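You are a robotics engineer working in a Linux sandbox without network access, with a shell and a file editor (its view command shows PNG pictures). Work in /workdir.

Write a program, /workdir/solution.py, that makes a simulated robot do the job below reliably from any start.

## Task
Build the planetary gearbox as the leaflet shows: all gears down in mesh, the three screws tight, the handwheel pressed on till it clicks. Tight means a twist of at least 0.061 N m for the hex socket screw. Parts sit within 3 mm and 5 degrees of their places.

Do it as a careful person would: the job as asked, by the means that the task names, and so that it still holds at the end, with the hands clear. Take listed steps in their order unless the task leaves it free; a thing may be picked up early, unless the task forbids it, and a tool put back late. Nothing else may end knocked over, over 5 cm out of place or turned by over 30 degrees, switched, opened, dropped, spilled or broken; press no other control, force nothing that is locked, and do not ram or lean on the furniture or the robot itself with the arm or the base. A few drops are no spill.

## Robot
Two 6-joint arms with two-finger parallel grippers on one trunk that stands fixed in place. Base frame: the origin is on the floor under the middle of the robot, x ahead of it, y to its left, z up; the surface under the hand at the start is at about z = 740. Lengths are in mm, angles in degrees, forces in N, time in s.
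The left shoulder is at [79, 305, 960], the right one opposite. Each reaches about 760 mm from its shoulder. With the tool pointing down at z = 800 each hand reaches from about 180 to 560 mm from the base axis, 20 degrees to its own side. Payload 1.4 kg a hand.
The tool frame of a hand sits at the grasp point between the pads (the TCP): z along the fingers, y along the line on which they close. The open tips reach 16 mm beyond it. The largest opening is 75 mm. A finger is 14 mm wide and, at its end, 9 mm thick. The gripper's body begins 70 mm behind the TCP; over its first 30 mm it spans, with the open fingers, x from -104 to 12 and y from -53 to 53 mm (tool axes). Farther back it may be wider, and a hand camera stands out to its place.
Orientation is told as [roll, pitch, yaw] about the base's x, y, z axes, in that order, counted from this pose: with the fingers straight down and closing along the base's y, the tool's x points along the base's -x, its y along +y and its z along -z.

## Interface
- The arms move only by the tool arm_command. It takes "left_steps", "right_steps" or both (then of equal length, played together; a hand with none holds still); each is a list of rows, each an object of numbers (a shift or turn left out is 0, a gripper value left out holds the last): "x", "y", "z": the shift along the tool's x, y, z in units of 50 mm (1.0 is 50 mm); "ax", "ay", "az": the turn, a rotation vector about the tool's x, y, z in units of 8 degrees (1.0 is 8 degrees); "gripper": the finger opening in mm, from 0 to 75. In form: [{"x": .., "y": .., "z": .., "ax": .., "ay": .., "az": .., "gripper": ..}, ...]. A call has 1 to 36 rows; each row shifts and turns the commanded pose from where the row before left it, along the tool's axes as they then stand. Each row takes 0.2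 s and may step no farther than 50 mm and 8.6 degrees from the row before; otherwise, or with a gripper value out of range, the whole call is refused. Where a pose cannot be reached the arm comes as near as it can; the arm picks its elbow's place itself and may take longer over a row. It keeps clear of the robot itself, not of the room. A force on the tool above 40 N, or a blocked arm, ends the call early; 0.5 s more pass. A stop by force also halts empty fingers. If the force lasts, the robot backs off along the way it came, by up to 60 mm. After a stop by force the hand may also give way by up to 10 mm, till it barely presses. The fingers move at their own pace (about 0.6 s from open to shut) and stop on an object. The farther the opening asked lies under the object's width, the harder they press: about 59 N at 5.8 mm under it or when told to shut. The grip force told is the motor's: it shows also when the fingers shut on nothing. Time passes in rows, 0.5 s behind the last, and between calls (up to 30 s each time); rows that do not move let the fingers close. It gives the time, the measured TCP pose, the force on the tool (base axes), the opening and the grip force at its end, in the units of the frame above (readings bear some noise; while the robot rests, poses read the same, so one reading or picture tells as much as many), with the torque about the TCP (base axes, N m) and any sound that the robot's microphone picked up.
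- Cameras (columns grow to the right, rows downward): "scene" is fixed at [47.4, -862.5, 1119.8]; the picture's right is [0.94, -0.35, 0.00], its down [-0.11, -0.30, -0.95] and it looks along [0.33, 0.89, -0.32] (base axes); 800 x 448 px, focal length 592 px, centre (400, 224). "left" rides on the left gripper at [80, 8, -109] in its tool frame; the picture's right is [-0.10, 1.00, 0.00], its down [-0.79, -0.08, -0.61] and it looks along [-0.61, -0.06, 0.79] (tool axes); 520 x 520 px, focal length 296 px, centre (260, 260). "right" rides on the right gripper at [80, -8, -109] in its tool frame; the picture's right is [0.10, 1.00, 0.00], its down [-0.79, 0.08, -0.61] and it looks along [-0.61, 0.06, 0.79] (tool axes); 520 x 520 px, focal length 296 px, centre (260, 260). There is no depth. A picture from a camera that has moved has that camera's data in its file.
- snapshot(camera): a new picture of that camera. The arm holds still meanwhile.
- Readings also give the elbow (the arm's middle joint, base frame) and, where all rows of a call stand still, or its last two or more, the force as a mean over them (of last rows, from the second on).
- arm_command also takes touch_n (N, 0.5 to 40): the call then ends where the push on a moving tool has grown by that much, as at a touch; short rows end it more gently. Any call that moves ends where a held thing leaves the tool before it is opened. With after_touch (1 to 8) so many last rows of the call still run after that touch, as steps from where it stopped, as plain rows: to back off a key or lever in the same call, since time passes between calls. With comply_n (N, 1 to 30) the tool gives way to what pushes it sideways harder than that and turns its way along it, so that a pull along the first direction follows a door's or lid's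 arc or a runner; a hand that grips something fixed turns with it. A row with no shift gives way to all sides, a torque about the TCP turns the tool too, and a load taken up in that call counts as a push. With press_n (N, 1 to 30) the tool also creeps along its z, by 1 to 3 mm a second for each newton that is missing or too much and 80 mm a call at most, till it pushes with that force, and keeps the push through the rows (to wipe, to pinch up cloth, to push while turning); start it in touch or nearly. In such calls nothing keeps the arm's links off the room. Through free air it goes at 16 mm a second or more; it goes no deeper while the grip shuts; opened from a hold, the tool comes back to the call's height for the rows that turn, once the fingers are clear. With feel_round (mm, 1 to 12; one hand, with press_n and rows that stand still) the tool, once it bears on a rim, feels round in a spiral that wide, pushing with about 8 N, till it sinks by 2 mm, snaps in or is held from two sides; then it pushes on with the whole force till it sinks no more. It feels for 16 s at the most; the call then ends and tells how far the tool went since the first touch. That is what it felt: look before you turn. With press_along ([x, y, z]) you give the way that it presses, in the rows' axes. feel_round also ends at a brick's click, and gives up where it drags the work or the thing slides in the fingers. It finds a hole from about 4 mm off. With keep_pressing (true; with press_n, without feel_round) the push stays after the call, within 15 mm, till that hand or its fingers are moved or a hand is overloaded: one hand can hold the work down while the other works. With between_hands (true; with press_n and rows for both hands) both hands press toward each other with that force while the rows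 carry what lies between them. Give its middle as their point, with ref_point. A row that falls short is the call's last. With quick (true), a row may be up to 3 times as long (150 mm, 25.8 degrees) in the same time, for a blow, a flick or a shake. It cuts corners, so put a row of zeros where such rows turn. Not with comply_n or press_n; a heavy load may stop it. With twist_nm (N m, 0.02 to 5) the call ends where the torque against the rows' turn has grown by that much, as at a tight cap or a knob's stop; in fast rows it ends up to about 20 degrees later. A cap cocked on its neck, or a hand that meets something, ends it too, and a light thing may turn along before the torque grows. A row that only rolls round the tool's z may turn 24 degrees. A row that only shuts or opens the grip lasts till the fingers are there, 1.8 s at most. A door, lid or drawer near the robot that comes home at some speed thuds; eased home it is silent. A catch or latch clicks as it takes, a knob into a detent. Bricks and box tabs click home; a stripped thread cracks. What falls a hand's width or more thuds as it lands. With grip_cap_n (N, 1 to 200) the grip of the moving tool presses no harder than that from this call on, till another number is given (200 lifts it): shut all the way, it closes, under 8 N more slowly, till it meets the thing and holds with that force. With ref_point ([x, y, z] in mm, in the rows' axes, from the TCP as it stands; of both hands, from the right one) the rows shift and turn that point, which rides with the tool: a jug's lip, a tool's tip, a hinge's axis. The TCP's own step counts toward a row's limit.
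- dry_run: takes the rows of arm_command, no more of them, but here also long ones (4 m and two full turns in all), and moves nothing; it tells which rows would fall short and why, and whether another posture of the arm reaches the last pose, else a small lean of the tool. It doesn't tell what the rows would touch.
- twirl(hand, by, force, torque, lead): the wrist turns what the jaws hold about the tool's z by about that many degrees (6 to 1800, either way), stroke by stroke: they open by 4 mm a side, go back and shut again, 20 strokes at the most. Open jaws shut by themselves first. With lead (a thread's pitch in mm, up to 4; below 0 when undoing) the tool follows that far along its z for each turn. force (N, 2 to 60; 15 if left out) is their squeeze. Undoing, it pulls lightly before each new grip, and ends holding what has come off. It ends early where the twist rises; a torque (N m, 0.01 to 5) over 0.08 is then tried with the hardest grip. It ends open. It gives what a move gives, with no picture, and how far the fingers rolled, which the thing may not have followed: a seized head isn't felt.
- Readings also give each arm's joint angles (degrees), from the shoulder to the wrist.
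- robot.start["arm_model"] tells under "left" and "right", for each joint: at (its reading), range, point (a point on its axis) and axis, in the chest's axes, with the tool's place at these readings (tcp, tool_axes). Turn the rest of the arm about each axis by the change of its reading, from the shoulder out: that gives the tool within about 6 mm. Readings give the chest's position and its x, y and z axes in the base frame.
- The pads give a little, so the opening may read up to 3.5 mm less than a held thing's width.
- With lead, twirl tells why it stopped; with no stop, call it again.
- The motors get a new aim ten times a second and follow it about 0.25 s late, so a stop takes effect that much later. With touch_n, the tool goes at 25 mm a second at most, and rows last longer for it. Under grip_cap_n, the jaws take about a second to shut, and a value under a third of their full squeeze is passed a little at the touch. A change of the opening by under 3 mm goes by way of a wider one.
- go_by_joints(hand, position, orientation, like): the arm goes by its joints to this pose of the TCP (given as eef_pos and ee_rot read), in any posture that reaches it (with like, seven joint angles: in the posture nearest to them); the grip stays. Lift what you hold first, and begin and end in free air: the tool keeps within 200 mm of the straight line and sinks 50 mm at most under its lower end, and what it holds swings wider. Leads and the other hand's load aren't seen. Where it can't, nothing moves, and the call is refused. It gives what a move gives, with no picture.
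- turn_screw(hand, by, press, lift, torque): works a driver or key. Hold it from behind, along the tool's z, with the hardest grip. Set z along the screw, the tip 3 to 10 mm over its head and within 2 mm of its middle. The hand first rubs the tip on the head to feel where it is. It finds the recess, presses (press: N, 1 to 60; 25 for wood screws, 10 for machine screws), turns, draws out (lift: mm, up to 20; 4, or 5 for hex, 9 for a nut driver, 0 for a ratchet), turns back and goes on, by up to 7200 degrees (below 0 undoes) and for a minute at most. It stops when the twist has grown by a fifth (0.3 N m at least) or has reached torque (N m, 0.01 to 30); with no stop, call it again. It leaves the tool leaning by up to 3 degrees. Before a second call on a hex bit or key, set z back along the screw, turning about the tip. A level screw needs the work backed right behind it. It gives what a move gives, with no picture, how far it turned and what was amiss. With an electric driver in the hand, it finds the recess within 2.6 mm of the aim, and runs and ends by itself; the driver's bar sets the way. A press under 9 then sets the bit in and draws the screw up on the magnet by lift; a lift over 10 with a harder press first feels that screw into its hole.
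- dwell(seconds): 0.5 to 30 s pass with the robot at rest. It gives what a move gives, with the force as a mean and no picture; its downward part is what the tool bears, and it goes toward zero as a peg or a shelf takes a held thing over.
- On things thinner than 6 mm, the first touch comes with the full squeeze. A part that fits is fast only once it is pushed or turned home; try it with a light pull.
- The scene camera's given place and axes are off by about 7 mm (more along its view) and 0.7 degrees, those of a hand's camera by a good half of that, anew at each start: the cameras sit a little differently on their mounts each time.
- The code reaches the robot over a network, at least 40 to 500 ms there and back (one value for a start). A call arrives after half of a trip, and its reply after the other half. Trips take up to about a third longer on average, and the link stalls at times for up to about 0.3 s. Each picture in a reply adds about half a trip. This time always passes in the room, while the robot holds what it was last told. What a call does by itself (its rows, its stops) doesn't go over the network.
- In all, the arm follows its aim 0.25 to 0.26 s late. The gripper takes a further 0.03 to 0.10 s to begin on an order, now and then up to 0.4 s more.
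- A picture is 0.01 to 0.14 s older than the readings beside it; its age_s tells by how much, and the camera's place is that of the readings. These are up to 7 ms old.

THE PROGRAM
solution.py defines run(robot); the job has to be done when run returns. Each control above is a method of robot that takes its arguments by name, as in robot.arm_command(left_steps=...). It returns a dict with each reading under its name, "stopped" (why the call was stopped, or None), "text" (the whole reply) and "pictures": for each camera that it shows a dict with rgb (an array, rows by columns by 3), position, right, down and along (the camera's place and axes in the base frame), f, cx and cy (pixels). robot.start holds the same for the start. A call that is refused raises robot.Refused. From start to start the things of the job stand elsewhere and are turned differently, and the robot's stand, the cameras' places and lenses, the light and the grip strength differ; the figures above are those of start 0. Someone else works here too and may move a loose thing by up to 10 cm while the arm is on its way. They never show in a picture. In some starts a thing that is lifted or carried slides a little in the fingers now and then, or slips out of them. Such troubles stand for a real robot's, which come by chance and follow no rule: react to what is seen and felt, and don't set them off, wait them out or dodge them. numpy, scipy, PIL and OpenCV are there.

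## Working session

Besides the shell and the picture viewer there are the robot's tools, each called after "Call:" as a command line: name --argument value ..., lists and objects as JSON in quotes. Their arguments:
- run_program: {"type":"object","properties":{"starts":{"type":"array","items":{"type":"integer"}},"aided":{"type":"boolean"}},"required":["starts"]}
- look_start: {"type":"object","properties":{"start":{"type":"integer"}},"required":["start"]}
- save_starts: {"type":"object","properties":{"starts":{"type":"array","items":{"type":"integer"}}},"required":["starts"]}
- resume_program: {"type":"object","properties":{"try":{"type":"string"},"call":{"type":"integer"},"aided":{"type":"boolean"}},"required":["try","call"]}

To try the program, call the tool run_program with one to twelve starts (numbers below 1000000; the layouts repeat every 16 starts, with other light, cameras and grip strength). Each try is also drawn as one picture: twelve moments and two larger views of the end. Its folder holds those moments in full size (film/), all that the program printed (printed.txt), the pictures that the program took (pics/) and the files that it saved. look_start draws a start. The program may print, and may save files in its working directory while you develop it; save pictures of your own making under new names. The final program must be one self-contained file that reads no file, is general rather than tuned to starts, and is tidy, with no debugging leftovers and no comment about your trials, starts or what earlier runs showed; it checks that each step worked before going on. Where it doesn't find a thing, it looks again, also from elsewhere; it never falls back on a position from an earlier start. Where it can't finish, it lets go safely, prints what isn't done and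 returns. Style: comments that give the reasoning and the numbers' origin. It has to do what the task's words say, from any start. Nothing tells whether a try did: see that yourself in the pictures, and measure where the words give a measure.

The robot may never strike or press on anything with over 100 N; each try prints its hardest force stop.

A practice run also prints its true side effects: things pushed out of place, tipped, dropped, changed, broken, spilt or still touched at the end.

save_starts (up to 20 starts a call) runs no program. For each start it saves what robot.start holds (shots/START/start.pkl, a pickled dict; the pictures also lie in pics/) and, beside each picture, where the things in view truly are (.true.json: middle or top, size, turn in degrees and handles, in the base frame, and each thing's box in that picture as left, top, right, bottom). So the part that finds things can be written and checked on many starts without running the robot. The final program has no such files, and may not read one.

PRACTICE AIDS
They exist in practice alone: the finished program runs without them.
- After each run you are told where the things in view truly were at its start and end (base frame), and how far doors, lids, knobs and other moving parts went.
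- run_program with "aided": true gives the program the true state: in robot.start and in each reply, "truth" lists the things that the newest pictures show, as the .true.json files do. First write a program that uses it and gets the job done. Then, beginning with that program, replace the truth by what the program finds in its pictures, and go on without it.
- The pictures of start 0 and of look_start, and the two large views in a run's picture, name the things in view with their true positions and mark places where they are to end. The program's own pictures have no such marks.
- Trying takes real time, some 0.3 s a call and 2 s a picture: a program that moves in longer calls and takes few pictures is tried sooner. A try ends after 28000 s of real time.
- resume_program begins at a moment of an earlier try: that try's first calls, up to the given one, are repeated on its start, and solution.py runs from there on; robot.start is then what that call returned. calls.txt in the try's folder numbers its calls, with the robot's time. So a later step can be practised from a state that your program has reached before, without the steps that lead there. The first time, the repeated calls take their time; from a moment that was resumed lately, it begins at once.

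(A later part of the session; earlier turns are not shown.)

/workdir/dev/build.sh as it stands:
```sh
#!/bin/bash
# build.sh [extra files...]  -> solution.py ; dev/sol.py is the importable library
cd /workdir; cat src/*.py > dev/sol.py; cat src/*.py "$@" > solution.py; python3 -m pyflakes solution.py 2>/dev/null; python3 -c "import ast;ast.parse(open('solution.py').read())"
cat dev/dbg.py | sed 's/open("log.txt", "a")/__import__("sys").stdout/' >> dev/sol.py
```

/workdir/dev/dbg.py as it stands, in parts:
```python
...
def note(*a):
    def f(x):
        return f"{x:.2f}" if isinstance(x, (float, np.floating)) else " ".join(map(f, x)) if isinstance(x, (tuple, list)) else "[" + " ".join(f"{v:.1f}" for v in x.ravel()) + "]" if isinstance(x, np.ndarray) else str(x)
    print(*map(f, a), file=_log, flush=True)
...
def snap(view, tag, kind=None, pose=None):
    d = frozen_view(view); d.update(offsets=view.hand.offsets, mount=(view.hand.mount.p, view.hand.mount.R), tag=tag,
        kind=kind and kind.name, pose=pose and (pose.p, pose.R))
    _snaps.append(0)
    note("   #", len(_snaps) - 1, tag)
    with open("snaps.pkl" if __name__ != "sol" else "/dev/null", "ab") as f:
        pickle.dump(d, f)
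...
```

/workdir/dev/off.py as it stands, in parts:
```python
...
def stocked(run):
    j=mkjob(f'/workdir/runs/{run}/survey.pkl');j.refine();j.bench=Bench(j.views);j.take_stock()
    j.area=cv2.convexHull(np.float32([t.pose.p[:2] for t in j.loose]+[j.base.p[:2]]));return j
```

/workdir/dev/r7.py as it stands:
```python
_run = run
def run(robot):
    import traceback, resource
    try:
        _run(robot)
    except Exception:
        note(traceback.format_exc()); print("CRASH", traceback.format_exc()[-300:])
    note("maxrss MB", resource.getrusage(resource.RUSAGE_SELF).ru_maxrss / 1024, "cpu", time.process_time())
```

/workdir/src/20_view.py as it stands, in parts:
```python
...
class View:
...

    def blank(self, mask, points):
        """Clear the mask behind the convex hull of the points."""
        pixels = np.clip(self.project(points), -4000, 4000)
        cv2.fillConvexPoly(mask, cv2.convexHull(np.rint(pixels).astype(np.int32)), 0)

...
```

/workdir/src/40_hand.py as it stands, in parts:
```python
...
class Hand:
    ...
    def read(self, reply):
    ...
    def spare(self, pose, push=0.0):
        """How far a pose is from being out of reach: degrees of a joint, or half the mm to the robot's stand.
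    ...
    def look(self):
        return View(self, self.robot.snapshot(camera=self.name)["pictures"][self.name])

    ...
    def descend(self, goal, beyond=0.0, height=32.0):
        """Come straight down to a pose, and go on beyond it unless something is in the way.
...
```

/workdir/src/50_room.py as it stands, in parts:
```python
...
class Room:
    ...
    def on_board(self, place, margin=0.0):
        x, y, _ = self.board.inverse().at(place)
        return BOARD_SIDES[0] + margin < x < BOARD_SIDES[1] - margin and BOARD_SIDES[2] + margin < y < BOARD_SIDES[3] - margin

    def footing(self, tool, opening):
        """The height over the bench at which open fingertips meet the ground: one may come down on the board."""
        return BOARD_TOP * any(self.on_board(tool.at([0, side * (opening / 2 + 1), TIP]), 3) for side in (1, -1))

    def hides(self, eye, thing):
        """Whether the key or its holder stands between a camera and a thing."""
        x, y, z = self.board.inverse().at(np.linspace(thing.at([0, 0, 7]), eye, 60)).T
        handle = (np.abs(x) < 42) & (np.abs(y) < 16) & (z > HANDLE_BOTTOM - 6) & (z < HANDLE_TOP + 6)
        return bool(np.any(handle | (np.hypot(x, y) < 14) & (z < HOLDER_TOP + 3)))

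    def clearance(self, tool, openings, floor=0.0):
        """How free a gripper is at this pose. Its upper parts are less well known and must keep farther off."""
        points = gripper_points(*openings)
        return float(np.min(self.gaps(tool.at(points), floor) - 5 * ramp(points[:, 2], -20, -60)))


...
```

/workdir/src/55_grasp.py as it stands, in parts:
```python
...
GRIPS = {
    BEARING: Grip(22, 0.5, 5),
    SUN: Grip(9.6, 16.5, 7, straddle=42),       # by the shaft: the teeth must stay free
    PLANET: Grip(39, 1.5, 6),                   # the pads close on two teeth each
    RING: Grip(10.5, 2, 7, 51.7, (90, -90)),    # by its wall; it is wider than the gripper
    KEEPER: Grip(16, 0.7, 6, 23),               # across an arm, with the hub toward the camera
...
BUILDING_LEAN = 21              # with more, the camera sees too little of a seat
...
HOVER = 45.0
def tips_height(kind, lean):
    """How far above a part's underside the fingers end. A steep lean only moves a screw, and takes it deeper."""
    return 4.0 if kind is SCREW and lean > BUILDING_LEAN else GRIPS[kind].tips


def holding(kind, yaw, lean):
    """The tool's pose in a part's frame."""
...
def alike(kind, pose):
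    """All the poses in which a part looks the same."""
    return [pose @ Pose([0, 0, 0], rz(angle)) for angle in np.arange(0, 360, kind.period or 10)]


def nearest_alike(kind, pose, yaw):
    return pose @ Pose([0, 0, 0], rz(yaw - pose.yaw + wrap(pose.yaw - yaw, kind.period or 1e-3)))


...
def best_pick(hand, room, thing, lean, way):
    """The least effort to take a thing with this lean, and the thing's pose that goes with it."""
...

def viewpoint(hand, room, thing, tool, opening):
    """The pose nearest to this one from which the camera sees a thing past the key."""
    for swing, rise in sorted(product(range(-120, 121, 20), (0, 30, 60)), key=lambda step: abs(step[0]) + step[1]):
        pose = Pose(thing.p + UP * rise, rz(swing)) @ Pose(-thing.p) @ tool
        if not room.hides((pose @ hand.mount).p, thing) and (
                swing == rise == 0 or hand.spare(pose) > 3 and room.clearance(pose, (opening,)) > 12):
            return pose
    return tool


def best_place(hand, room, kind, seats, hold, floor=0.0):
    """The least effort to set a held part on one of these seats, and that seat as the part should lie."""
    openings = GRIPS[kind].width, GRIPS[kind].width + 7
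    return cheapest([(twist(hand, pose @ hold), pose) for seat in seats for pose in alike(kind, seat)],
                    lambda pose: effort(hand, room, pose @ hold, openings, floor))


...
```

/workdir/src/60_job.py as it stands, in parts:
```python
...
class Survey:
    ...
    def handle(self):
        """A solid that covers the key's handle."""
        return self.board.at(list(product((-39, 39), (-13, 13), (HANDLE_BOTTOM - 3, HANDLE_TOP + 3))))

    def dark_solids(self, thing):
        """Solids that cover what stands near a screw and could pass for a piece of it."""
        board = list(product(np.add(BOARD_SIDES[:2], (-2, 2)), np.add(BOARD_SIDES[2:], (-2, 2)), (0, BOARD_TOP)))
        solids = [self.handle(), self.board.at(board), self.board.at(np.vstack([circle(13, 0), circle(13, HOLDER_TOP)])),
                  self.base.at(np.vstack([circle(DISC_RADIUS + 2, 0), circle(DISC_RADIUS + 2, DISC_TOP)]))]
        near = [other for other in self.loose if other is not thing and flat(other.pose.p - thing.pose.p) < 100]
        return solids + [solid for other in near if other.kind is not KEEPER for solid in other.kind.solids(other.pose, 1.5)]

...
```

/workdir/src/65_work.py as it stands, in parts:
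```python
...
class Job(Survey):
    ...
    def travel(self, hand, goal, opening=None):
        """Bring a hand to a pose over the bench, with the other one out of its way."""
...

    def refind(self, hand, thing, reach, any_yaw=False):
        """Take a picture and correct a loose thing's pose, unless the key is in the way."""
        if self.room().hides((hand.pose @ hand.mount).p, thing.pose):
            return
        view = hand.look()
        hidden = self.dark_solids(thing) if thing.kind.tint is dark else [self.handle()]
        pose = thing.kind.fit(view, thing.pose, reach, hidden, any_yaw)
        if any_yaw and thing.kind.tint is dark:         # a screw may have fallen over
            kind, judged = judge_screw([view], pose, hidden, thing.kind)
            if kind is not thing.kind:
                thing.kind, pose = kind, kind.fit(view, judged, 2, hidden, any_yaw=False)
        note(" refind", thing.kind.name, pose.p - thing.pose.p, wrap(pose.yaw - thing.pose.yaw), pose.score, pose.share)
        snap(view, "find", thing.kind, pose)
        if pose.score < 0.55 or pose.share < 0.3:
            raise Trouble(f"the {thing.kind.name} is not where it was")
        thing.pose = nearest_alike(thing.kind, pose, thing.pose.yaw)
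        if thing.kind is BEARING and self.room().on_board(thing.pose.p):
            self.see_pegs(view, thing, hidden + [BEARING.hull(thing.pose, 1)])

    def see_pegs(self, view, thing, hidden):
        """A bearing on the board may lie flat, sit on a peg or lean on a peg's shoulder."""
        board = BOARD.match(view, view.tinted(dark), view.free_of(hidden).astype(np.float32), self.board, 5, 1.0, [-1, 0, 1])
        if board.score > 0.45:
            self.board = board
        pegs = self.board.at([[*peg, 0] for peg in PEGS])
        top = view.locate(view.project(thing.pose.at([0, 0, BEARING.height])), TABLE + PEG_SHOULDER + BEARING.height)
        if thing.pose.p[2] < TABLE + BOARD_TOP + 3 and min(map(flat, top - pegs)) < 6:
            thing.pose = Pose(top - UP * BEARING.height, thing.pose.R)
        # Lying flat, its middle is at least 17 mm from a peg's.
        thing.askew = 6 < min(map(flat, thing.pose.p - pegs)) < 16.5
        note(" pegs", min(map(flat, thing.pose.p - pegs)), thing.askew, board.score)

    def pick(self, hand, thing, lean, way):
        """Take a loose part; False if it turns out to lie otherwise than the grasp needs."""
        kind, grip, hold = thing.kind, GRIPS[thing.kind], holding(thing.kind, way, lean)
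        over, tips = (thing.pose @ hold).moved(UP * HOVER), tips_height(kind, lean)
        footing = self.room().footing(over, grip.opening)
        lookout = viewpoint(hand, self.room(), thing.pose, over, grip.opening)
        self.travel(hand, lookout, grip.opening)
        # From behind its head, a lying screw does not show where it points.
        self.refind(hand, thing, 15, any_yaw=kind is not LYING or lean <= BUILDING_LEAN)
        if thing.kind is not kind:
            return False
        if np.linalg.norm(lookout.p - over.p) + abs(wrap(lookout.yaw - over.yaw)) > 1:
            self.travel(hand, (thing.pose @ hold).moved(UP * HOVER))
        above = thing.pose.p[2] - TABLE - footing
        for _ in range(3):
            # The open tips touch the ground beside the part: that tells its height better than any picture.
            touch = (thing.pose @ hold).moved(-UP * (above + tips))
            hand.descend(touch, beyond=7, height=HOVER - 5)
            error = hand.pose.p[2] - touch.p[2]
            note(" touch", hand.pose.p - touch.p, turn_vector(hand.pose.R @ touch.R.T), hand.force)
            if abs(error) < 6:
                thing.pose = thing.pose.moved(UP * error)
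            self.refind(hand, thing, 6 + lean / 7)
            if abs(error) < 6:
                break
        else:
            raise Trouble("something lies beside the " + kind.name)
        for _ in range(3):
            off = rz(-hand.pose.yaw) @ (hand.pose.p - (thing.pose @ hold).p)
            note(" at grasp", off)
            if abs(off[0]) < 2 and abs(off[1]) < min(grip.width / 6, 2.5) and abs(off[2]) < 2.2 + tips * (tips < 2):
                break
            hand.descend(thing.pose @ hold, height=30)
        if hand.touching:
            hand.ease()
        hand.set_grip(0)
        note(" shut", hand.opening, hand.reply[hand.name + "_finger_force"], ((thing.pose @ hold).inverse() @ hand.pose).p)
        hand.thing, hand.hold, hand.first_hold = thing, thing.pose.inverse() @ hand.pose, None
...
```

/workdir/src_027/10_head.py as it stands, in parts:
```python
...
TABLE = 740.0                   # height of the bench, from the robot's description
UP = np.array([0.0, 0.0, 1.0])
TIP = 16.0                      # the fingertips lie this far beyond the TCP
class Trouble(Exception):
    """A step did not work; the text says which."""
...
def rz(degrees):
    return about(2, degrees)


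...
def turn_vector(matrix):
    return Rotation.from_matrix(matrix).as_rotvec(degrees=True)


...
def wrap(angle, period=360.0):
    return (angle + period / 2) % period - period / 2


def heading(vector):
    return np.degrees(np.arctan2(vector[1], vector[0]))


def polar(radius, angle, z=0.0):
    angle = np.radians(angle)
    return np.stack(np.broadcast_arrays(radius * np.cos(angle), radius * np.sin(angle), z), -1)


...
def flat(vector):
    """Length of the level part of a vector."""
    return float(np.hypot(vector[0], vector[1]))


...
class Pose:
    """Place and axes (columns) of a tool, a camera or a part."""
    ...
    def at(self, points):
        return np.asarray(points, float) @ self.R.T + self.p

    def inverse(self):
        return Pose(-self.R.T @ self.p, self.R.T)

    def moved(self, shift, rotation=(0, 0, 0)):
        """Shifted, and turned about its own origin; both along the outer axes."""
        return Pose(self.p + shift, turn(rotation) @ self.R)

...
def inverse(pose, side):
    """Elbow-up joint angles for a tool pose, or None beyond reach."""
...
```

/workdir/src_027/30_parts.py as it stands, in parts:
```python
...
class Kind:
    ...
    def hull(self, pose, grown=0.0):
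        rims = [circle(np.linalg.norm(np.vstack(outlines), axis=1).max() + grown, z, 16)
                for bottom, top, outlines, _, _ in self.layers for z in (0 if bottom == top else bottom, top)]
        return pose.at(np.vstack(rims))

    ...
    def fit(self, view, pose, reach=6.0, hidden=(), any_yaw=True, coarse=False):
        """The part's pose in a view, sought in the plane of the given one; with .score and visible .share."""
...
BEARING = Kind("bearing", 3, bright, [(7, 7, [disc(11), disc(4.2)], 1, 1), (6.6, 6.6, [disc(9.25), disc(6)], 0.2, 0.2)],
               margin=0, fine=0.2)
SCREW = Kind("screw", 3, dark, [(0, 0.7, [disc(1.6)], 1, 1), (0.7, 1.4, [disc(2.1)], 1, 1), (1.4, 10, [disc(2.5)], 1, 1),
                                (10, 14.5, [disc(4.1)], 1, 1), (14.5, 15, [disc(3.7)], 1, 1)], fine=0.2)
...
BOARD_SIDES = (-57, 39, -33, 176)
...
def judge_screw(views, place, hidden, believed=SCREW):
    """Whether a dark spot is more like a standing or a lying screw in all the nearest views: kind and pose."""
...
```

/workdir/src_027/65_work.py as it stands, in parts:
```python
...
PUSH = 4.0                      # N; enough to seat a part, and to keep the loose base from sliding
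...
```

```bash
cd /workdir; python3 - <<'E'
import re
p='src/65_work.py';s=open(p).read()
old=s[s.index("    def refind(self"):s.index("    def see_pegs")]
new='''    def refind(self, hand, thing, reach, any_yaw=False):
        """Take a picture and correct a loose thing's pose, unless the key is in the way."""
        if self.room().hides((hand.pose @ hand.mount).p, thing.pose):
            return
        view = hand.look()
        hidden = self.dark_solids(thing) if thing.kind.tint is dark else [self.handle()]
        pose = thing.kind.fit(view, thing.pose, reach, hidden, any_yaw)
        if any_yaw and thing.kind.tint is dark:         # a screw may have fallen over
            kind, judged = judge_screw([view], pose, hidden, thing.kind)
            if kind is not thing.kind:
                thing.kind, pose = kind, kind.fit(view, judged, 2, hidden, any_yaw=False)
        note(" refind", thing.kind.name, pose.p - thing.pose.p, wrap(pose.yaw - thing.pose.yaw), pose.score, pose.share, view.grazes(thing.pose.p))
        snap(view, "find", thing.kind, pose)
        if pose.score < 0.55 or pose.share < 0.3:
            raise Trouble(f"the {thing.kind.name} is not where it was")
        if view.grazes(thing.pose.p):
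            way = polar(1, heading(thing.pose.p - view.camera.p))
            pose = pose.moved(way * (way @ (thing.pose.p - pose.p)))
        thing.pose = nearest_alike(thing.kind, pose, thing.pose.yaw)
        if thing.kind is BEARING and self.room().on_board(thing.pose.p):
            self.see_pegs(view, thing, hidden + [BEARING.hull(thing.pose, 1)])

'''
s=s.replace(old,new)
old=s[s.index("        over, tips = (thing.pose @ hold).moved(UP * HOVER)"):s.index("        for _ in range(3):\n            off = rz(-hand.pose.yaw)")]
new='''        over, tips = (thing.pose @ hold).moved(UP * HOVER), tips_height(kind, lean)
        footing, steep = self.room().footing(over, grip.opening), lean > BUILDING_LEAN
        lookout = viewpoint(hand, self.room(), thing.pose, over, grip.opening, 40 * steep)
        self.travel(hand, lookout, grip.opening)
        # From low down, a screw does not show how it lies.
        self.refind(hand, thing, 15, any_yaw=not steep or kind.tint is not dark)
        if thing.kind is not kind:
            return False
        eye = (hand.pose @ hand.mount).p
        if np.linalg.norm(lookout.p - over.p) + abs(wrap(lookout.yaw - over.yaw)) > 1:
            self.travel(hand, (thing.pose @ hold).moved(UP * HOVER))
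        above = thing.pose.p[2] - TABLE - footing
        for _ in range(3):
            # The open tips touch the ground beside the part: that tells its height better than any picture.
            touch = (thing.pose @ hold).moved(-UP * (above + tips))
            hand.descend(touch, beyond=11, height=HOVER - 5)
            error = hand.pose.p[2] - touch.p[2]
            note(" touch", hand.pose.p - touch.p, turn_vector(hand.pose.R @ touch.R.T), hand.force)
            if error < 6:
                sight = thing.pose.p - eye
                thing.pose = thing.pose.moved(sight * error / sight[2])
            self.refind(hand, thing, 6 + lean / 7)
            if -6 < error < 6:          # lower still, they may have met nothing
                break
        else:
            raise Trouble("the fingers do not reach the ground beside the " + kind.name)
'''
s=s.replace(old,new)
s=s.replace("""        if pose.score < 0.55 or pose.share < 0.3:
            return
        if hand.first_hold""","""        if pose.score < 0.55 or pose.share < 0.3 or view.grazes(before.p):
            return
        if hand.first_hold""")
open(p,'w').write(s)

p='src/55_grasp.py';s=open(p).read()
old=s[s.index("def viewpoint("):s.index("def best_place(")]
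new='''def viewpoint(hand, room, thing, tool, opening, higher):
    """A pose near this one, if possible so much higher, from which the camera sees a thing past the key."""
    steps = product(range(-120, 121, 20), (0, 20, 40, 60))
    for swing, rise in sorted(steps, key=lambda step: abs(step[0]) + abs(step[1] - higher)):
        pose = Pose(thing.p + UP * rise, rz(swing)) @ Pose(-thing.p) @ tool
        if not room.hides((pose @ hand.mount).p, thing) and (
                swing == rise == 0 or hand.spare(pose) > 3 and room.clearance(pose, (opening,)) > 12):
            return pose
    return tool


'''
s=s.replace(old,new)
open(p,'w').write(s)

p='src/20_view.py';s=open(p).read()
s=s.replace("    def blank(self, mask, points):",'''    def grazes(self, point):
        """Whether the camera looks at a place so flatly (under 22 degrees) that it cannot tell how far away it is."""
        return self.camera.p[2] - point[2] < 0.4 * flat(point - self.camera.p)

    def blank(self, mask, points):''',1)
open(p,'w').write(s)
E
dev/build.sh dev/dbg.py dev/r7.py; cd dev; cat > t61.py <<'E'
from ev import *
job=stocked('027_start122')
th=min([t for t in job.loose if t.kind is SCREW],key=lambda t:flat(t.pose.p-[389,-315,0]))
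print(th.pose.p, job.board.inverse().at(th.pose.p), BOARD_SIDES)
room=job.room(th)
hand=job.hands[1] if job.hands[1].name=='right' else job.hands[0]
for lean in (0,7,-7,14,-14,21,-21,28,35,42):
    hold=holding(SCREW,0,lean);grip=GRIPS[SCREW];row=[]
    for pose in alike(SCREW,th.pose)[::2]:
        tool=pose@hold
        ledge=room.footing(tool,grip.opening)*(lean<=BUILDING_LEAN)
        lowest=tool.moved(UP*(ledge-tips_height(SCREW,lean)))
        sp=min(hand.spare(lowest,PUSH),hand.spare(lowest.moved(UP*55)))
        cl=room.clearance(lowest,(grip.width,grip.opening),pose.p[2]+ledge)
        row.append(f'{cl:5.1f}{"L" if ledge else " "}' if sp>2 else '   .  ')
    print(f'{lean:3d}',''.join(row), best_pick(hand,room,th,lean,0)[0])
print([round(p.yaw) for p in alike(SCREW,th.pose)[::2]])
for t in job.loose: print(t.kind.name,t.pose.p.round())
print(job.board.p,job.board.yaw)
E
python3 t61.py 2>&1 | tail -32
```

```text
stock bearing [434.0 -181.0 752.0] 2.21 0.00
stock bearing [478.1 -155.8 752.0] 1.70 0.00
stock bearing [431.0 -255.5 752.0] 1.03 0.00
stock screw [453.1 -90.8 740.0] 0.91 0.00
stock screw [332.5 -242.4 740.0] 0.89 0.00
stock screw [388.4 -314.6 740.0] 0.71 0.00
[ 388.43 -314.64  740.  ] [-64.36 -14.07  -0.  ] (-57, 39, -33, 176)
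  0 -14.4 -13.1 -13.6 -13.6L-10.2L-12.1L   .     .     .     .     .     .    0.2L -8.0L-13.0L-12.4L-12.7 -13.3  7.378514218789673
  7 -14.3 -14.1 -12.4 -13.8L-10.7L-12.4L   .     .     .     .     .     .   -8.9L-14.9L-13.3L-12.7L-14.0 -11.3  inf
 -7 -14.2 -13.5 -13.3 -12.8L-13.0L-11.8L -9.5L   .     .     .     .     .   10.1L  1.9L-12.8L-12.9 -14.8 -13.6  2.5673345653073993
 14 -14.0 -14.9 -11.8 -14.6L-12.8L-13.1L   .     .     .     .     .     .     .  -15.0L-13.8L-13.6L-12.6 -13.6  inf
-14 -14.0 -12.5 -12.0 -14.6L-11.8L-13.2L -1.0L   .     .     .     .     .   11.6L  9.2L -3.0L-14.6 -12.6 -10.8  2.3752785461257844
 21 -13.9 -14.1 -14.8 -12.9L-13.9L-14.5L   .     .     .     .     .     .     .  -14.7L-14.8L-15.0L-14.4 -12.1  inf
-21 -13.8 -14.1 -12.9 -13.7 -12.4L -5.6L  6.2L   .     .     .     .     .   11.5L  9.3L  6.3L-11.7 -14.6 -13.1  2.2901970876114945
 28 -14.0 -14.6 -14.0 -12.1 -14.2 -14.6    .     .     .     .     .     .     .  -14.8 -14.8 -13.8 -13.8 -13.4  inf
 35 -12.9 -10.8 -13.5 -10.0 -12.5    .     .     .     .     .     .     .     .  -13.7 -13.1 -12.9 -10.2 -10.3  inf
 42  -0.9  -3.8  -6.3  -9.0 -10.5    .     .     .     .     .     .     .     .     .  -14.8 -11.8  -6.3  -5.2  5.882729207252696
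[0, 20, 40, 60, 80, 100, 120, 140, 160, 180, -160, -140, -120, -100, -80, -60, -40, -20]
ring gear [346. 150. 740.]
keeper [ 350. -168.  740.]
planet [464.  42. 740.]
planet [477. 147. 740.]
planet [446. 281. 740.]
handwheel [ 578. -234.  740.]
sun gear [ 319. -310.  740.]
bearing [ 434. -181.  752.]
bearing [ 478. -156.  752.]
bearing [ 431. -256.  752.]
screw [453. -91. 740.]
screw [ 332. -242.  740.]
screw [ 388. -315.  740.]
[ 453.1  -302.06  740.  ] -1.322760202186771
```

```bash
cd /workdir; grep -nE "pegs|board" runs/027_start122/log.txt | cut -c1-160 | head -20; sed -n 1038,1056p runs/027_start122/log.txt | cut -c1-200; cat src/60_job.py | sed -n 1,245p | grep -n "def " 
```

```text
15:board [451.3 -300.6 740.0] 0.00 [456.3 -301.9 740.0] -0.83 0.60 [453.3 -302.0 740.0] -1.35 0.76 [453.0 -302.0 740.0] -1.57 0.85 [450.3 -304.4 740.0] -1.29 0.
44: pegs 44.29 False 0.51
48: pegs 44.27 False 0.63
68: pegs 1.67 False 0.49
72: pegs 1.68 False 0.17
381:board [453.1 -301.3 740.0] 0.00 [459.0 -303.6 740.0] -0.83 0.68 [455.0 -302.3 740.0] -1.42 0.82 [453.7 -304.5 740.0] -1.25 0.90 [456.4 -302.9 740.0] -1.44 0
540:board [452.6 -301.4 740.0] 0.00 [458.4 -303.9 740.0] -0.45 0.69 [454.9 -302.5 740.0] -1.44 0.82 [452.7 -304.9 740.0] -1.44 0.91 [455.7 -302.2 740.0] -1.46 0
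566:board [452.6 -301.4 740.0] 0.00 [458.7 -303.8 740.0] -0.33 0.69 [456.6 -302.5 740.0] -0.79 0.81 [453.6 -304.3 740.0] -0.87 0.90 [455.9 -302.3 740.0] -1.33 0
736:board [452.8 -301.6 740.0] 0.00 [458.8 -304.1 740.0] -0.61 0.69 [456.7 -302.5 740.0] -0.81 0.82 [452.7 -305.3 740.0] -1.46 0.90 [456.2 -302.4 740.0] -1.43 0
1064:board [454.6 -301.4 740.0] 0.00 [458.1 -303.8 740.0] -0.83 0.70 [455.4 -302.7 740.0] -1.47 0.85 [453.5 -304.6 740.0] -1.45 0.91 [456.7 -302.9 740.0] -1.37 
== screw [389.1 -315.2 740.0] relay right 42 3.29 0.36 inf 6.11 t 1553.90
   judged lying screw [388.4 -314.5 740.0] -174.00 0.62 0.60 3.51 0.79 1
 refind lying screw [0.1 0.7 0.0] -175.50 0.80 0.38
   # 122 find
== lying screw [389.2 -314.5 740.0] relay right 45 1.16 1.57 inf 4.40 t 1563.20
 refind lying screw [-0.5 -0.0 0.0] 4.50 0.75 0.34
   # 123 find
 touch [-1.6 0.2 -2.7] [-0.0 -0.4 -0.2] [-9.2 -1.8 16.2]
 refind lying screw [-0.9 -0.1 0.0] -0.64 0.63 0.34
   # 124 find
 at grasp [0.7 -0.3 -0.5]
 shut 6.30 56.70 [0.1 -0.0 -0.4]
   # 125 held
 held [3.1 -0.2 20.6] [2.0 -0.2 -0.0] 4.50 0.90 0.49 6.30
   # 126 held
 held [-1.2 -0.2 25.1] [6.2 -0.1 -0.1] -2.86 0.92 0.51 6.70
!! trouble a place is out of reach
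   # 127 held
 held [-0.6 -0.4 24.3] [-0.6 -0.1 0.0] -0.94 0.92 0.50 6.70
7:    def __init__(self, kind, pose):
22:    def __init__(self, robot):
30:    def placed(self, kind):
33:    def room(self, without=None):
43:    def handle(self):
47:    def dark_solids(self, thing):
56:    def parking(hand):
59:    def park(self, hand):
65:    def first_look(self, hand):
79:    def wide_look(self, hand, lookouts, height=945):
89:    def sight_base(self, view, near=None):
101:    def study_base(self, hand):
112:    def survey(self):
134:    def refine(self):
144:    def seen(self, kind, z, within):
147:    def take_stock(self):
170:    def judged(self, thing):
176:    def failures_at(self, thing):
180:    def plausible(self, kind, pose):
184:    def find_board(self, bearings):
206:    def see_base(self, view, doubt=4.0, guess=None):
227:    def find_base(self, views):
236:    def look_again(self, closer):
```

```bash
cd /workdir; python3 - <<'E'
p='src/50_room.py';s=open(p).read()
s=s.replace("tool.at([0, side * (opening / 2 + 1), TIP]), 3) for side","tool.at([0, side * (opening / 2 + 4.5), TIP]), 2) for side")
open(p,'w').write(s)
E
dev/build.sh dev/dbg.py dev/r7.py; cd dev; time python3 t20.py 2>&1 | grep -v "^stock\|^board\|^base\|judged\|^ *calib" | cut -c1-150 | tail -90
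```

```text
Still running in the background as job /tmp/bash_jobs.1000/3735256a19dc (pid 3664).
```

```bash
cat /tmp/bash_jobs.1000/3735256a19dc/stdout /tmp/bash_jobs.1000/3735256a19dc/stderr
```

```text
009_start32
    bearing [ 391. -299.] direct right -14 5.4 1.3 8.0
    planet [554. 222.] direct left -14 0.4 3.6 4.8
    strokes right 0 77
009_start33
    bearing [ 480. -339.] direct right -7 3.5 0.0 4.1
009_start37
    strokes left 0 140
009_start44
    bearing [ 513. -196.] direct right -7 5.9 0.0 7.2
    planet [589.   1.] relay right 35 0.0 0.0 inf
    screw [533.   7.] direct left -7 2.8 0.4 3.6
019_start38
    lying screw [423.  29.] direct left 45 0.1 4.3 4.7
    strokes right 0 147
    strokes right 0 77
019_start40
    planet [473. 100.] relay left 0 0.1 3.7 9.9
    planet [340. -45.] direct right -7 0.0 3.7 3.7
    planet [273. 252.] relay left 0 0.1 6.0 inf
    planet [340. -45.] direct right 0 0.0 6.0 6.0
    strokes right 0 56
    strokes right 0 42
019_start42
    screw [ 388. -311.] direct right -7 2.8 0.4 3.6
019_start46
021_start49
    bearing [ 480. -340.] direct right -7 3.3 0.0 3.9
021_start55
    bearing [ 460. -199.] direct right 0 6.7 0.1 6.8
    handwheel [ 380. -266.] relay right 35 0.1 0.1 7.2
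021_start62
022_start59
    bearing [ 496. -205.] direct right 0 4.2 0.1 4.4
    keeper [580.  69.] relay left 28 0.0 0.5 inf
    handwheel [599. -96.] relay right 28 0.0 0.2 7.8
022_start65
    bearing [ 481. -339.] direct right -7 3.0 0.0 3.5
022_start68
    bearing [ 426. -317.] relay right 42 0.7 0.0 7.9
022_start71
    bearing [ 459. -198.] direct right 0 7.2 0.1 7.3
    handwheel [ 379. -267.] relay right 35 0.0 0.1 7.8
023_start80
    bearing [ 392. -298.] direct right -14 5.4 1.5 7.9
    planet [554. 224.] direct left -7 0.4 3.6 4.4
    strokes right 0 77
023_start81
023_start83
    bearing [ 482. -134.] direct right -7 3.6 0.0 4.5
023_start87
    bearing [ 461. -197.] direct right 0 6.6 0.1 6.7
    handwheel [ 381. -266.] relay right 35 0.0 0.1 7.4
025_start103
    bearing [ 460. -199.] direct right 0 7.2 0.1 7.3
    planet [529.  25.] direct left -7 2.5 0.0 3.1
    handwheel [ 380. -267.] relay right 35 0.1 0.1 8.0
025_start105
    screw [597.  -1.] relay right 35 0.0 0.4 inf
    handwheel [ 686. -415.] relay right 45 0.3 0.1 inf
025_start98
    bearing [ 505. -362.] direct right -14 5.4 0.0 7.5
    keeper [587. -46.] relay right 35 0.0 0.5 inf
    screw [ 656. -385.] relay right 35 0.1 0.4 inf
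025_start99
    bearing [ 483. -132.] direct right -7 4.0 0.0 4.8
027_start114
    bearing [ 506. -359.] direct right -14 5.0 0.0 7.1
    keeper [586. -43.] relay right 35 0.0 0.5 inf
    screw [ 656. -379.] relay right 35 0.1 0.4 inf
027_start118
    lying screw [423.  28.] direct left 45 0.1 4.3 4.7
    strokes right 0 147
    strokes right 0 70
027_start121
    screw [597.   0.] relay right 35 0.0 0.4 inf
    handwheel [ 686. -413.] relay right 42 0.5 0.1 inf
027_start122
    screw [ 388. -315.] direct right -7 2.6 0.4 3.4

real	15m35.212s
user	28m27.652s
sys	0m26.846s
```

Call:
run_program --starts '[132,133,134,136]'

```text
start 132: the program ran to its end; ended at 1298 s after 784 calls; force stops 1, the hardest at 40 N; side effects: none; picture: runs/028_start132/film.png
truly, at the start (base frame, mm): gearbox base middle [302.0, -154.0, 754.0], turned 23.0 degrees; ball bearing middle [435.0, -244.0, 761.0], turned -90.0 degrees; planet gear middle [261.0, 249.0, 747.0], turned 37.0 degrees; ball bearing middle [418.0, -291.0, 755.0], turned -85.0 degrees; planet gear middle [504.0, 79.0, 747.0], turned -77.0 degrees; ball bearing middle [413.0, -334.0, 755.0], turned -86.0 degrees; planet gear middle [550.0, 215.0, 747.0], turned -35.0 degrees; sun gear middle [298.0, -375.0, 759.0], turned 34.0 degrees; ring gear middle [298.0, 99.0, 747.0], turned 31.0 degrees; three-armed keeper middle [476.0, -40.0, 744.0], turned -23.0 degrees; hex socket screw middle [340.0, -352.0, 747.0], turned -125.0 degrees; hex socket screw middle [443.0, -65.0, 747.0], turned -123.0 degrees; hex socket screw middle [511.0, -242.0, 747.0], turned 107.0 degrees; handwheel middle [456.0, -165.0, 748.0], turned 6.0 degrees; tee handle hex key middle [420.0, -391.0,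 813.0], turned 0.0 degrees; model plinth middle [371.0, 412.0, 749.0], turned -90.0 degrees
truly, at the end (base frame, mm): gearbox base middle [301.0, -154.0, 754.0], turned 23.0 degrees; planet gear middle [331.0, -158.0, 758.0], turned 0.0 degrees; planet gear middle [289.0, -126.0, 758.0], turned -119.0 degrees; planet gear middle [283.0, -179.0, 758.0], turned -19.0 degrees; sun gear middle [301.0, -154.0, 770.0], turned 148.0 degrees; ring gear middle [300.0, 98.0, 747.0], turned 30.0 degrees; three-armed keeper middle [476.0, -40.0, 744.0], turned -23.0 degrees; hex socket screw middle [340.0, -352.0, 747.0], turned -125.0 degrees; hex socket screw middle [443.0, -65.0, 747.0], turned -123.0 degrees; hex socket screw middle [511.0, -242.0, 747.0], turned 107.0 degrees; handwheel middle [456.0, -165.0, 748.0], turned 6.0 degrees; tee handle hex key middle [419.0, -394.0, 813.0], turned 2.0 degrees; model plinth middle [371.0, 412.0, 749.0], turned -90.0 degrees; shoulder rib middle [287.0, 659.0, 776.0], turned -90.0 degrees; belly rib middle [399.0, 661.0, 785.0], turned -90.0 degrees; hind leg piece middle [455.0, 667.0, 790.0], turned -90.0 degrees
A step failed: the bearing is not where it was.
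A step failed: stopped in row 1 (left hand): the force on the tool passed its limit at 40 N (the readings are from after the stop); the commanded pose is now the measured one.
A step failed: the planet is not where it was.
A step failed: the fingers do not reach the ground beside the ring gear.
A step failed: the fingers do not reach the ground beside the ring gear.
A step failed: the fingers do not reach the ground beside the ring gear.
A step failed: the fingers do not reach the ground beside the ring gear.
A step failed: the fingers do not reach the ground beside the ring gear.
Giving up: one step failed five times.
Not done: 1 x ring gear to put in, 1 x keeper to put in, 3 x screw to put in, 1 x handwheel to put in

start 133: the program ran to its end; ended at 630 s after 346 calls; force stops 0; side effects: none; picture: runs/028_start133/film.png
truly, at the start (base frame, mm): gearbox base middle [308.0, -25.0, 754.0], turned -88.0 degrees; ball bearing middle [411.0, -146.0, 755.0], turned -98.0 degrees; planet gear middle [453.0, 345.0, 747.0], turned 84.0 degrees; ball bearing middle [390.0, -193.0, 755.0], turned -89.0 degrees; planet gear middle [410.0, 268.0, 747.0], turned 50.0 degrees; ball bearing middle [438.0, -222.0, 759.0], turned -85.0 degrees; planet gear middle [464.0, 69.0, 747.0], turned -100.0 degrees; sun gear middle [287.0, -231.0, 759.0], turned -109.0 degrees; ring gear middle [300.0, 152.0, 747.0], turned -96.0 degrees; three-armed keeper middle [469.0, -33.0, 744.0], turned -28.0 degrees; hex socket screw middle [467.0, -134.0, 747.0], turned -132.0 degrees; hex socket screw middle [542.0, -140.0, 747.0], turned 54.0 degrees; hex socket screw middle [404.0, 55.0, 747.0], turned 38.0 degrees; handwheel middle [511.0, -239.0, 748.0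], turned 46.0 degrees; tee handle hex key middle [420.0, -291.0, 813.0], turned 0.0 degrees; planetary gearbox leaflet middle [689.0, -50.0, 873.0], turned -83.0 degrees
truly, at the end (base frame, mm): gearbox base middle [308.0, -26.0, 754.0], turned -89.0 degrees; ball bearing middle [337.0, -25.0, 754.0], turned -66.0 degrees; planet gear middle [453.0, 345.0, 747.0], turned 84.0 degrees; ball bearing middle [293.0, -52.0, 754.0], turned -57.0 degrees; planet gear middle [410.0, 268.0, 747.0], turned 50.0 degrees; ball bearing middle [438.0, -222.0, 759.0], turned -85.0 degrees; planet gear middle [464.0, 69.0, 747.0], turned -100.0 degrees; sun gear middle [287.0, -231.0, 759.0], turned -109.0 degrees; ring gear middle [300.0, 152.0, 747.0], turned -96.0 degrees; three-armed keeper middle [469.0, -33.0, 744.0], turned -28.0 degrees; hex socket screw middle [467.0, -134.0, 747.0], turned -132.0 degrees; hex socket screw middle [542.0, -140.0, 747.0], turned 54.0 degrees; hex socket screw middle [404.0, 55.0, 747.0], turned 38.0 degrees; handwheel middle [511.0, -239.0, 748.0], turned 46.0 degrees; tee handle hex key middle [420.0, -291.0, 813.0], turned 0.0 degrees; model plinth middle [371.0, 512.0, 749.0], turned -90.0 degrees
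A step failed: the bearing is not where it was.
A step failed: the bearing is not where it was.
A step failed: the bearing is not where it was.
A step failed: the bearing is not where it was.
A step failed: the bearing is not where it was.
Giving up: one step failed five times.
Not done: 1 x bearing to put in, 1 x sun gear to put in, 3 x planet to put in, 1 x ring gear to put in, 1 x keeper to put in, 3 x screw to put in, 1 x handwheel to put in

start 134: the program ran to its end; ended at 1921 s after 1175 calls; force stops 0; side effects: none; picture: runs/028_start134/film.png
truly, at the start (base frame, mm): gearbox base middle [269.0, -142.0, 754.0], turned 117.0 degrees; ball bearing middle [418.0, -203.0, 755.0], turned -91.0 degrees; planet gear middle [376.0, 229.0, 747.0], turned -86.0 degrees; ball bearing middle [396.0, -297.0, 755.0], turned -99.0 degrees; planet gear middle [402.0, -102.0, 747.0], turned 127.0 degrees; ball bearing middle [406.0, -245.0, 755.0], turned -98.0 degrees; planet gear middle [536.0, 209.0, 747.0], turned -173.0 degrees; sun gear middle [532.0, -136.0, 759.0], turned -129.0 degrees; ring gear middle [289.0, 75.0, 747.0], turned -83.0 degrees; three-armed keeper middle [481.0, 13.0, 744.0], turned -36.0 degrees; hex socket screw middle [538.0, -246.0, 747.0], turned 174.0 degrees; hex socket screw middle [388.0, 4.0, 747.0], turned -91.0 degrees; hex socket screw middle [426.0, 24.0, 743.0], turned -173.0 degrees; handwheel middle [328.0, -379.0, 748.0], turned 88.0 degrees; tee handle hex key middle [420.0, -341.0, 813.0], turned 0.0 degrees; model plinth middle [371.0, 462.0, 749.0], turned -90.0 degrees
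truly, at the end (base frame, mm): gearbox base middle [268.0, -140.0, 754.0], turned 116.0 degrees; planet gear middle [293.0, -157.0, 758.0], turned -123.0 degrees; planet gear middle [270.0, -110.0, 758.0], turned 157.0 degrees; planet gear middle [241.0, -153.0, 758.0], turned 134.0 degrees; sun gear middle [268.0, -140.0, 770.0], turned 176.0 degrees; ring gear middle [268.0, -140.0, 757.0], turned -27.0 degrees; three-armed keeper middle [257.0, -146.0, 770.0], turned 116.0 degrees; hex socket screw middle [241.0, -154.0, 776.0], turned 107.0 degrees; hex socket screw middle [298.0, -129.0, 753.0], turned 13.0 degrees; handwheel middle [328.0, -379.0, 748.0], turned 88.0 degrees; tee handle hex key middle [420.0, -341.0, 813.0], turned 0.0 degrees; model plinth middle [371.0, 462.0, 749.0], turned -90.0 degrees; plywood dinosaur leaflet middle [645.0, 590.0, 873.0], turned -90.0 degrees
A step failed: the hand does not reach the seat of the screw.
A step failed: the fingers did not get hold of a screw's head.
A step failed: the fingers did not get hold of a screw's head.
A step failed: the fingers did not get hold of a screw's head.
A step failed: the fingers did not get hold of a screw's head.
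A step failed: the fingers did not get hold of a screw's head.
Giving up: one step failed five times.
Not done: 1 x handwheel to put in, 2 x screw to tighten

start 136: the program ran to its end; ended at 1825 s after 1071 calls; force stops 0; side effects: none; picture: runs/028_start136/film.png
truly, at the start (base frame, mm): gearbox base middle [245.0, -238.0, 754.0], turned -95.0 degrees; ball bearing middle [370.0, -251.0, 758.0], turned -85.0 degrees; planet gear middle [308.0, 165.0, 747.0], turned -65.0 degrees; ball bearing middle [346.0, -318.0, 755.0], turned -78.0 degrees; planet gear middle [272.0, 252.0, 747.0], turned 10.0 degrees; ball bearing middle [385.0, -336.0, 761.0], turned -90.0 degrees; planet gear middle [475.0, 100.0, 747.0], turned 141.0 degrees; sun gear middle [434.0, -316.0, 759.0], turned -42.0 degrees; ring gear middle [256.0, 20.0, 747.0], turned -77.0 degrees; three-armed keeper middle [443.0, -18.0, 744.0], turned -24.0 degrees; hex socket screw middle [467.0, -214.0, 747.0], turned 50.0 degrees; hex socket screw middle [311.0, -80.0, 747.0], turned -19.0 degrees; handwheel middle [202.0, -366.0, 748.0], turned -29.0 degrees; tee handle hex key middle [370.0, -391.0, 813.0], turned 0.0 degrees; planetary gearbox leaflet middle [626.0, -64.0, 873.0], turned -91.0 degrees
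truly, at the end (base frame, mm): gearbox base middle [245.0, -240.0, 754.0], turned -94.0 degrees; ball bearing middle [231.0, -214.0, 754.0], turned -108.0 degrees; planet gear middle [275.0, -243.0, 758.0], turned -28.0 degrees; ball bearing middle [275.0, -242.0, 754.0], turned -28.0 degrees; planet gear middle [338.0, -148.0, 747.0], turned 19.0 degrees; ball bearing middle [228.0, -265.0, 754.0], turned -171.0 degrees; planet gear middle [228.0, -266.0, 758.0], turned 114.0 degrees; sun gear middle [245.0, -240.0, 770.0], turned 18.0 degrees; ring gear middle [256.0, 20.0, 747.0], turned -77.0 degrees; three-armed keeper middle [443.0, -18.0, 744.0], turned -24.0 degrees; hex socket screw middle [467.0, -214.0, 747.0], turned 50.0 degrees; hex socket screw middle [311.0, -80.0, 747.0], turned -19.0 degrees; hex socket screw middle [450.0, -166.0, 747.0], turned -168.0 degrees; handwheel middle [202.0, -366.0, 748.0], turned -29.0 degrees; tee handle hex key middle [370.0, -391.0, 813.0], turned 0.0 degrees; model plinth middle [321.0, 412.0, 749.0], turned -90.0 degrees
A step failed: the bearing is not where it was.
A step failed: the planet did not go down.
A step failed: the planet did not go down.
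A step failed: the planet did not go down.
A step failed: the planet did not go down.
A step failed: the planet did not go down.
Giving up: one step failed five times.
Not done: 1 x planet to put in, 1 x ring gear to put in, 1 x keeper to put in, 3 x screw to put in, 1 x handwheel to put in
```

```bash
cd /workdir; for r in 132; do grep -nE "^(==|!!)" runs/028_start$r/log.txt | cut -c1-170; done; grep -n -A14 "== ring" runs/028_start132/log.txt | grep -v "#" | cut -c1-170 | head -30
```

```text
41:== bearing [448.5 -227.6 752.0] direct right 0 0.14 0.00 0.14 0.14 t 97.50
66:== bearing [428.9 -274.5 752.0] direct right 0 0.00 0.02 0.02 0.00 t 164.50
96:== bearing [425.6 -318.3 752.0] relay right 45 0.23 0.02 6.78 3.47 t 203.90
103:!! trouble the bearing is not where it was
130:== bearing [426.3 -319.2 752.0] relay right 42 0.80 0.02 8.31 3.62 t 277.60
150:== bearing [315.7 -8.0 740.0] direct right 0 0.00 0.02 0.02 0.00 t 354.40
179:== sun gear [311.8 -365.3 740.0] direct right 0 0.24 1.77 2.01 0.24 t 396.20
204:== planet [497.6 104.2 740.0] direct left 7 0.00 0.00 0.50 0.04 t 438.70
234:== planet [247.4 264.2 740.0] direct left 0 0.52 0.07 2.34 0.24 t 480.90
242:!! trouble stopped in row 1 (left hand): the force on the tool passed its limit at 40 N (the readings are from after the stop); the commanded pose is now the measured
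266:== planet [536.4 243.4 740.0] direct left 0 0.06 0.07 1.84 0.06 t 552.80
307:== planet [246.6 264.7 740.0] relay left -7 0.19 0.00 3.65 0.27 t 633.90
320:== planet [279.1 -15.0 740.0] direct right 0 0.00 0.00 0.00 0.00 t 664.50
323:!! trouble the planet is not where it was
346:== planet [345.3 -4.6 740.0] direct right 0 0.00 0.00 0.00 0.00 t 732.20
390:== ring gear [292.5 112.9 740.0] direct right 0 0.00 0.01 0.02 0.00 t 805.70
402:!! trouble the fingers do not reach the ground beside the ring gear
424:== ring gear [292.8 112.9 740.0] direct right 0 0.00 0.01 0.02 0.00 t 889.40
436:!! trouble the fingers do not reach the ground beside the ring gear
458:== ring gear [293.4 113.2 740.0] direct right 0 0.00 0.01 0.02 0.00 t 1004.40
470:!! trouble the fingers do not reach the ground beside the ring gear
492:== ring gear [293.3 113.1 740.0] direct right 0 0.00 0.01 0.02 0.00 t 1118.70
504:!! trouble the fingers do not reach the ground beside the ring gear
526:== ring gear [293.9 112.8 740.0] direct right 0 0.00 0.01 0.02 0.00 t 1232.90
538:!! trouble the fingers do not reach the ground beside the ring gear
390:== ring gear [292.5 112.9 740.0] direct right 0 0.00 0.01 0.02 0.00 t 805.70
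391- refind ring gear [1.3 1.0 0.0] -0.49 0.71 0.88 False
393- touch [0.3 0.0 10.1] [-0.1 -0.1 -0.0] [-1.8 -4.7 8.1]
394- refind ring gear [-0.7 1.3 0.0] 0.03 0.67 0.81 False
396- touch [0.6 0.1 10.0] [-0.0 -0.2 0.1] [-2.6 -4.7 7.3]
397- refind ring gear [-0.1 -0.6 0.0] 0.22 0.67 0.81 False
399- touch [-0.7 0.4 7.5] [-0.0 -0.2 0.0] [0.8 0.2 8.6]
400- refind ring gear [0.7 -0.2 0.0] -0.27 0.66 0.80 False
402-!! trouble the fingers do not reach the ground beside the ring gear
403- spot [-1.5 -1.5 -1.2] 0.97
404- base [0.3 -2.3 -2.9] 119.87 [0.2 0.4] 119 3
--
424:== ring gear [292.8 112.9 740.0] direct right 0 0.00 0.01 0.02 0.00 t 889.40
425- refind ring gear [1.6 0.7 0.0] -0.35 0.71 0.88 False
427- touch [-0.2 1.2 9.8] [0.5 0.1 0.3] [-1.8 -3.2 7.9]
428- refind ring gear [-0.9 1.2 0.0] -0.22 0.67 0.81 False
430- touch [0.8 1.8 7.5] [0.0 -0.2 0.1] [1.1 0.2 7.7]
431- refind ring gear [0.7 -0.6 0.0] -0.00 0.67 0.81 False
433- touch [0.2 1.3 10.0] [0.1 -0.3 -0.0] [-1.7 -4.1 7.7]
434- refind ring gear [-0.5 0.4 0.0] 0.19 0.67 0.81 False
436-!! trouble the fingers do not reach the ground beside the ring gear
437- spot [-1.5 -1.5 1.6] 0.97
438- base [0.1 0.1 0.1] -0.01 [0.2 0.5] 118 3
--
458:== ring gear [293.4 113.2 740.0] direct right 0 0.00 0.01 0.02 0.00 t 1004.40
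459- refind ring gear [1.4 0.9 0.0] -0.06 0.72 0.89 False
461- touch [1.1 1.4 9.3] [0.6 -0.1 0.1] [0.8 -0.2 9.4]
462- refind ring gear [-0.5 0.9 0.0] 0.02 0.67 0.81 False
464- touch [0.4 0.8 9.9] [0.3 0.2 0.2] [2.5 1.2 9.9]
465- refind ring gear [-0.7 0.2 0.0] 0.16 0.66 0.81 False
```

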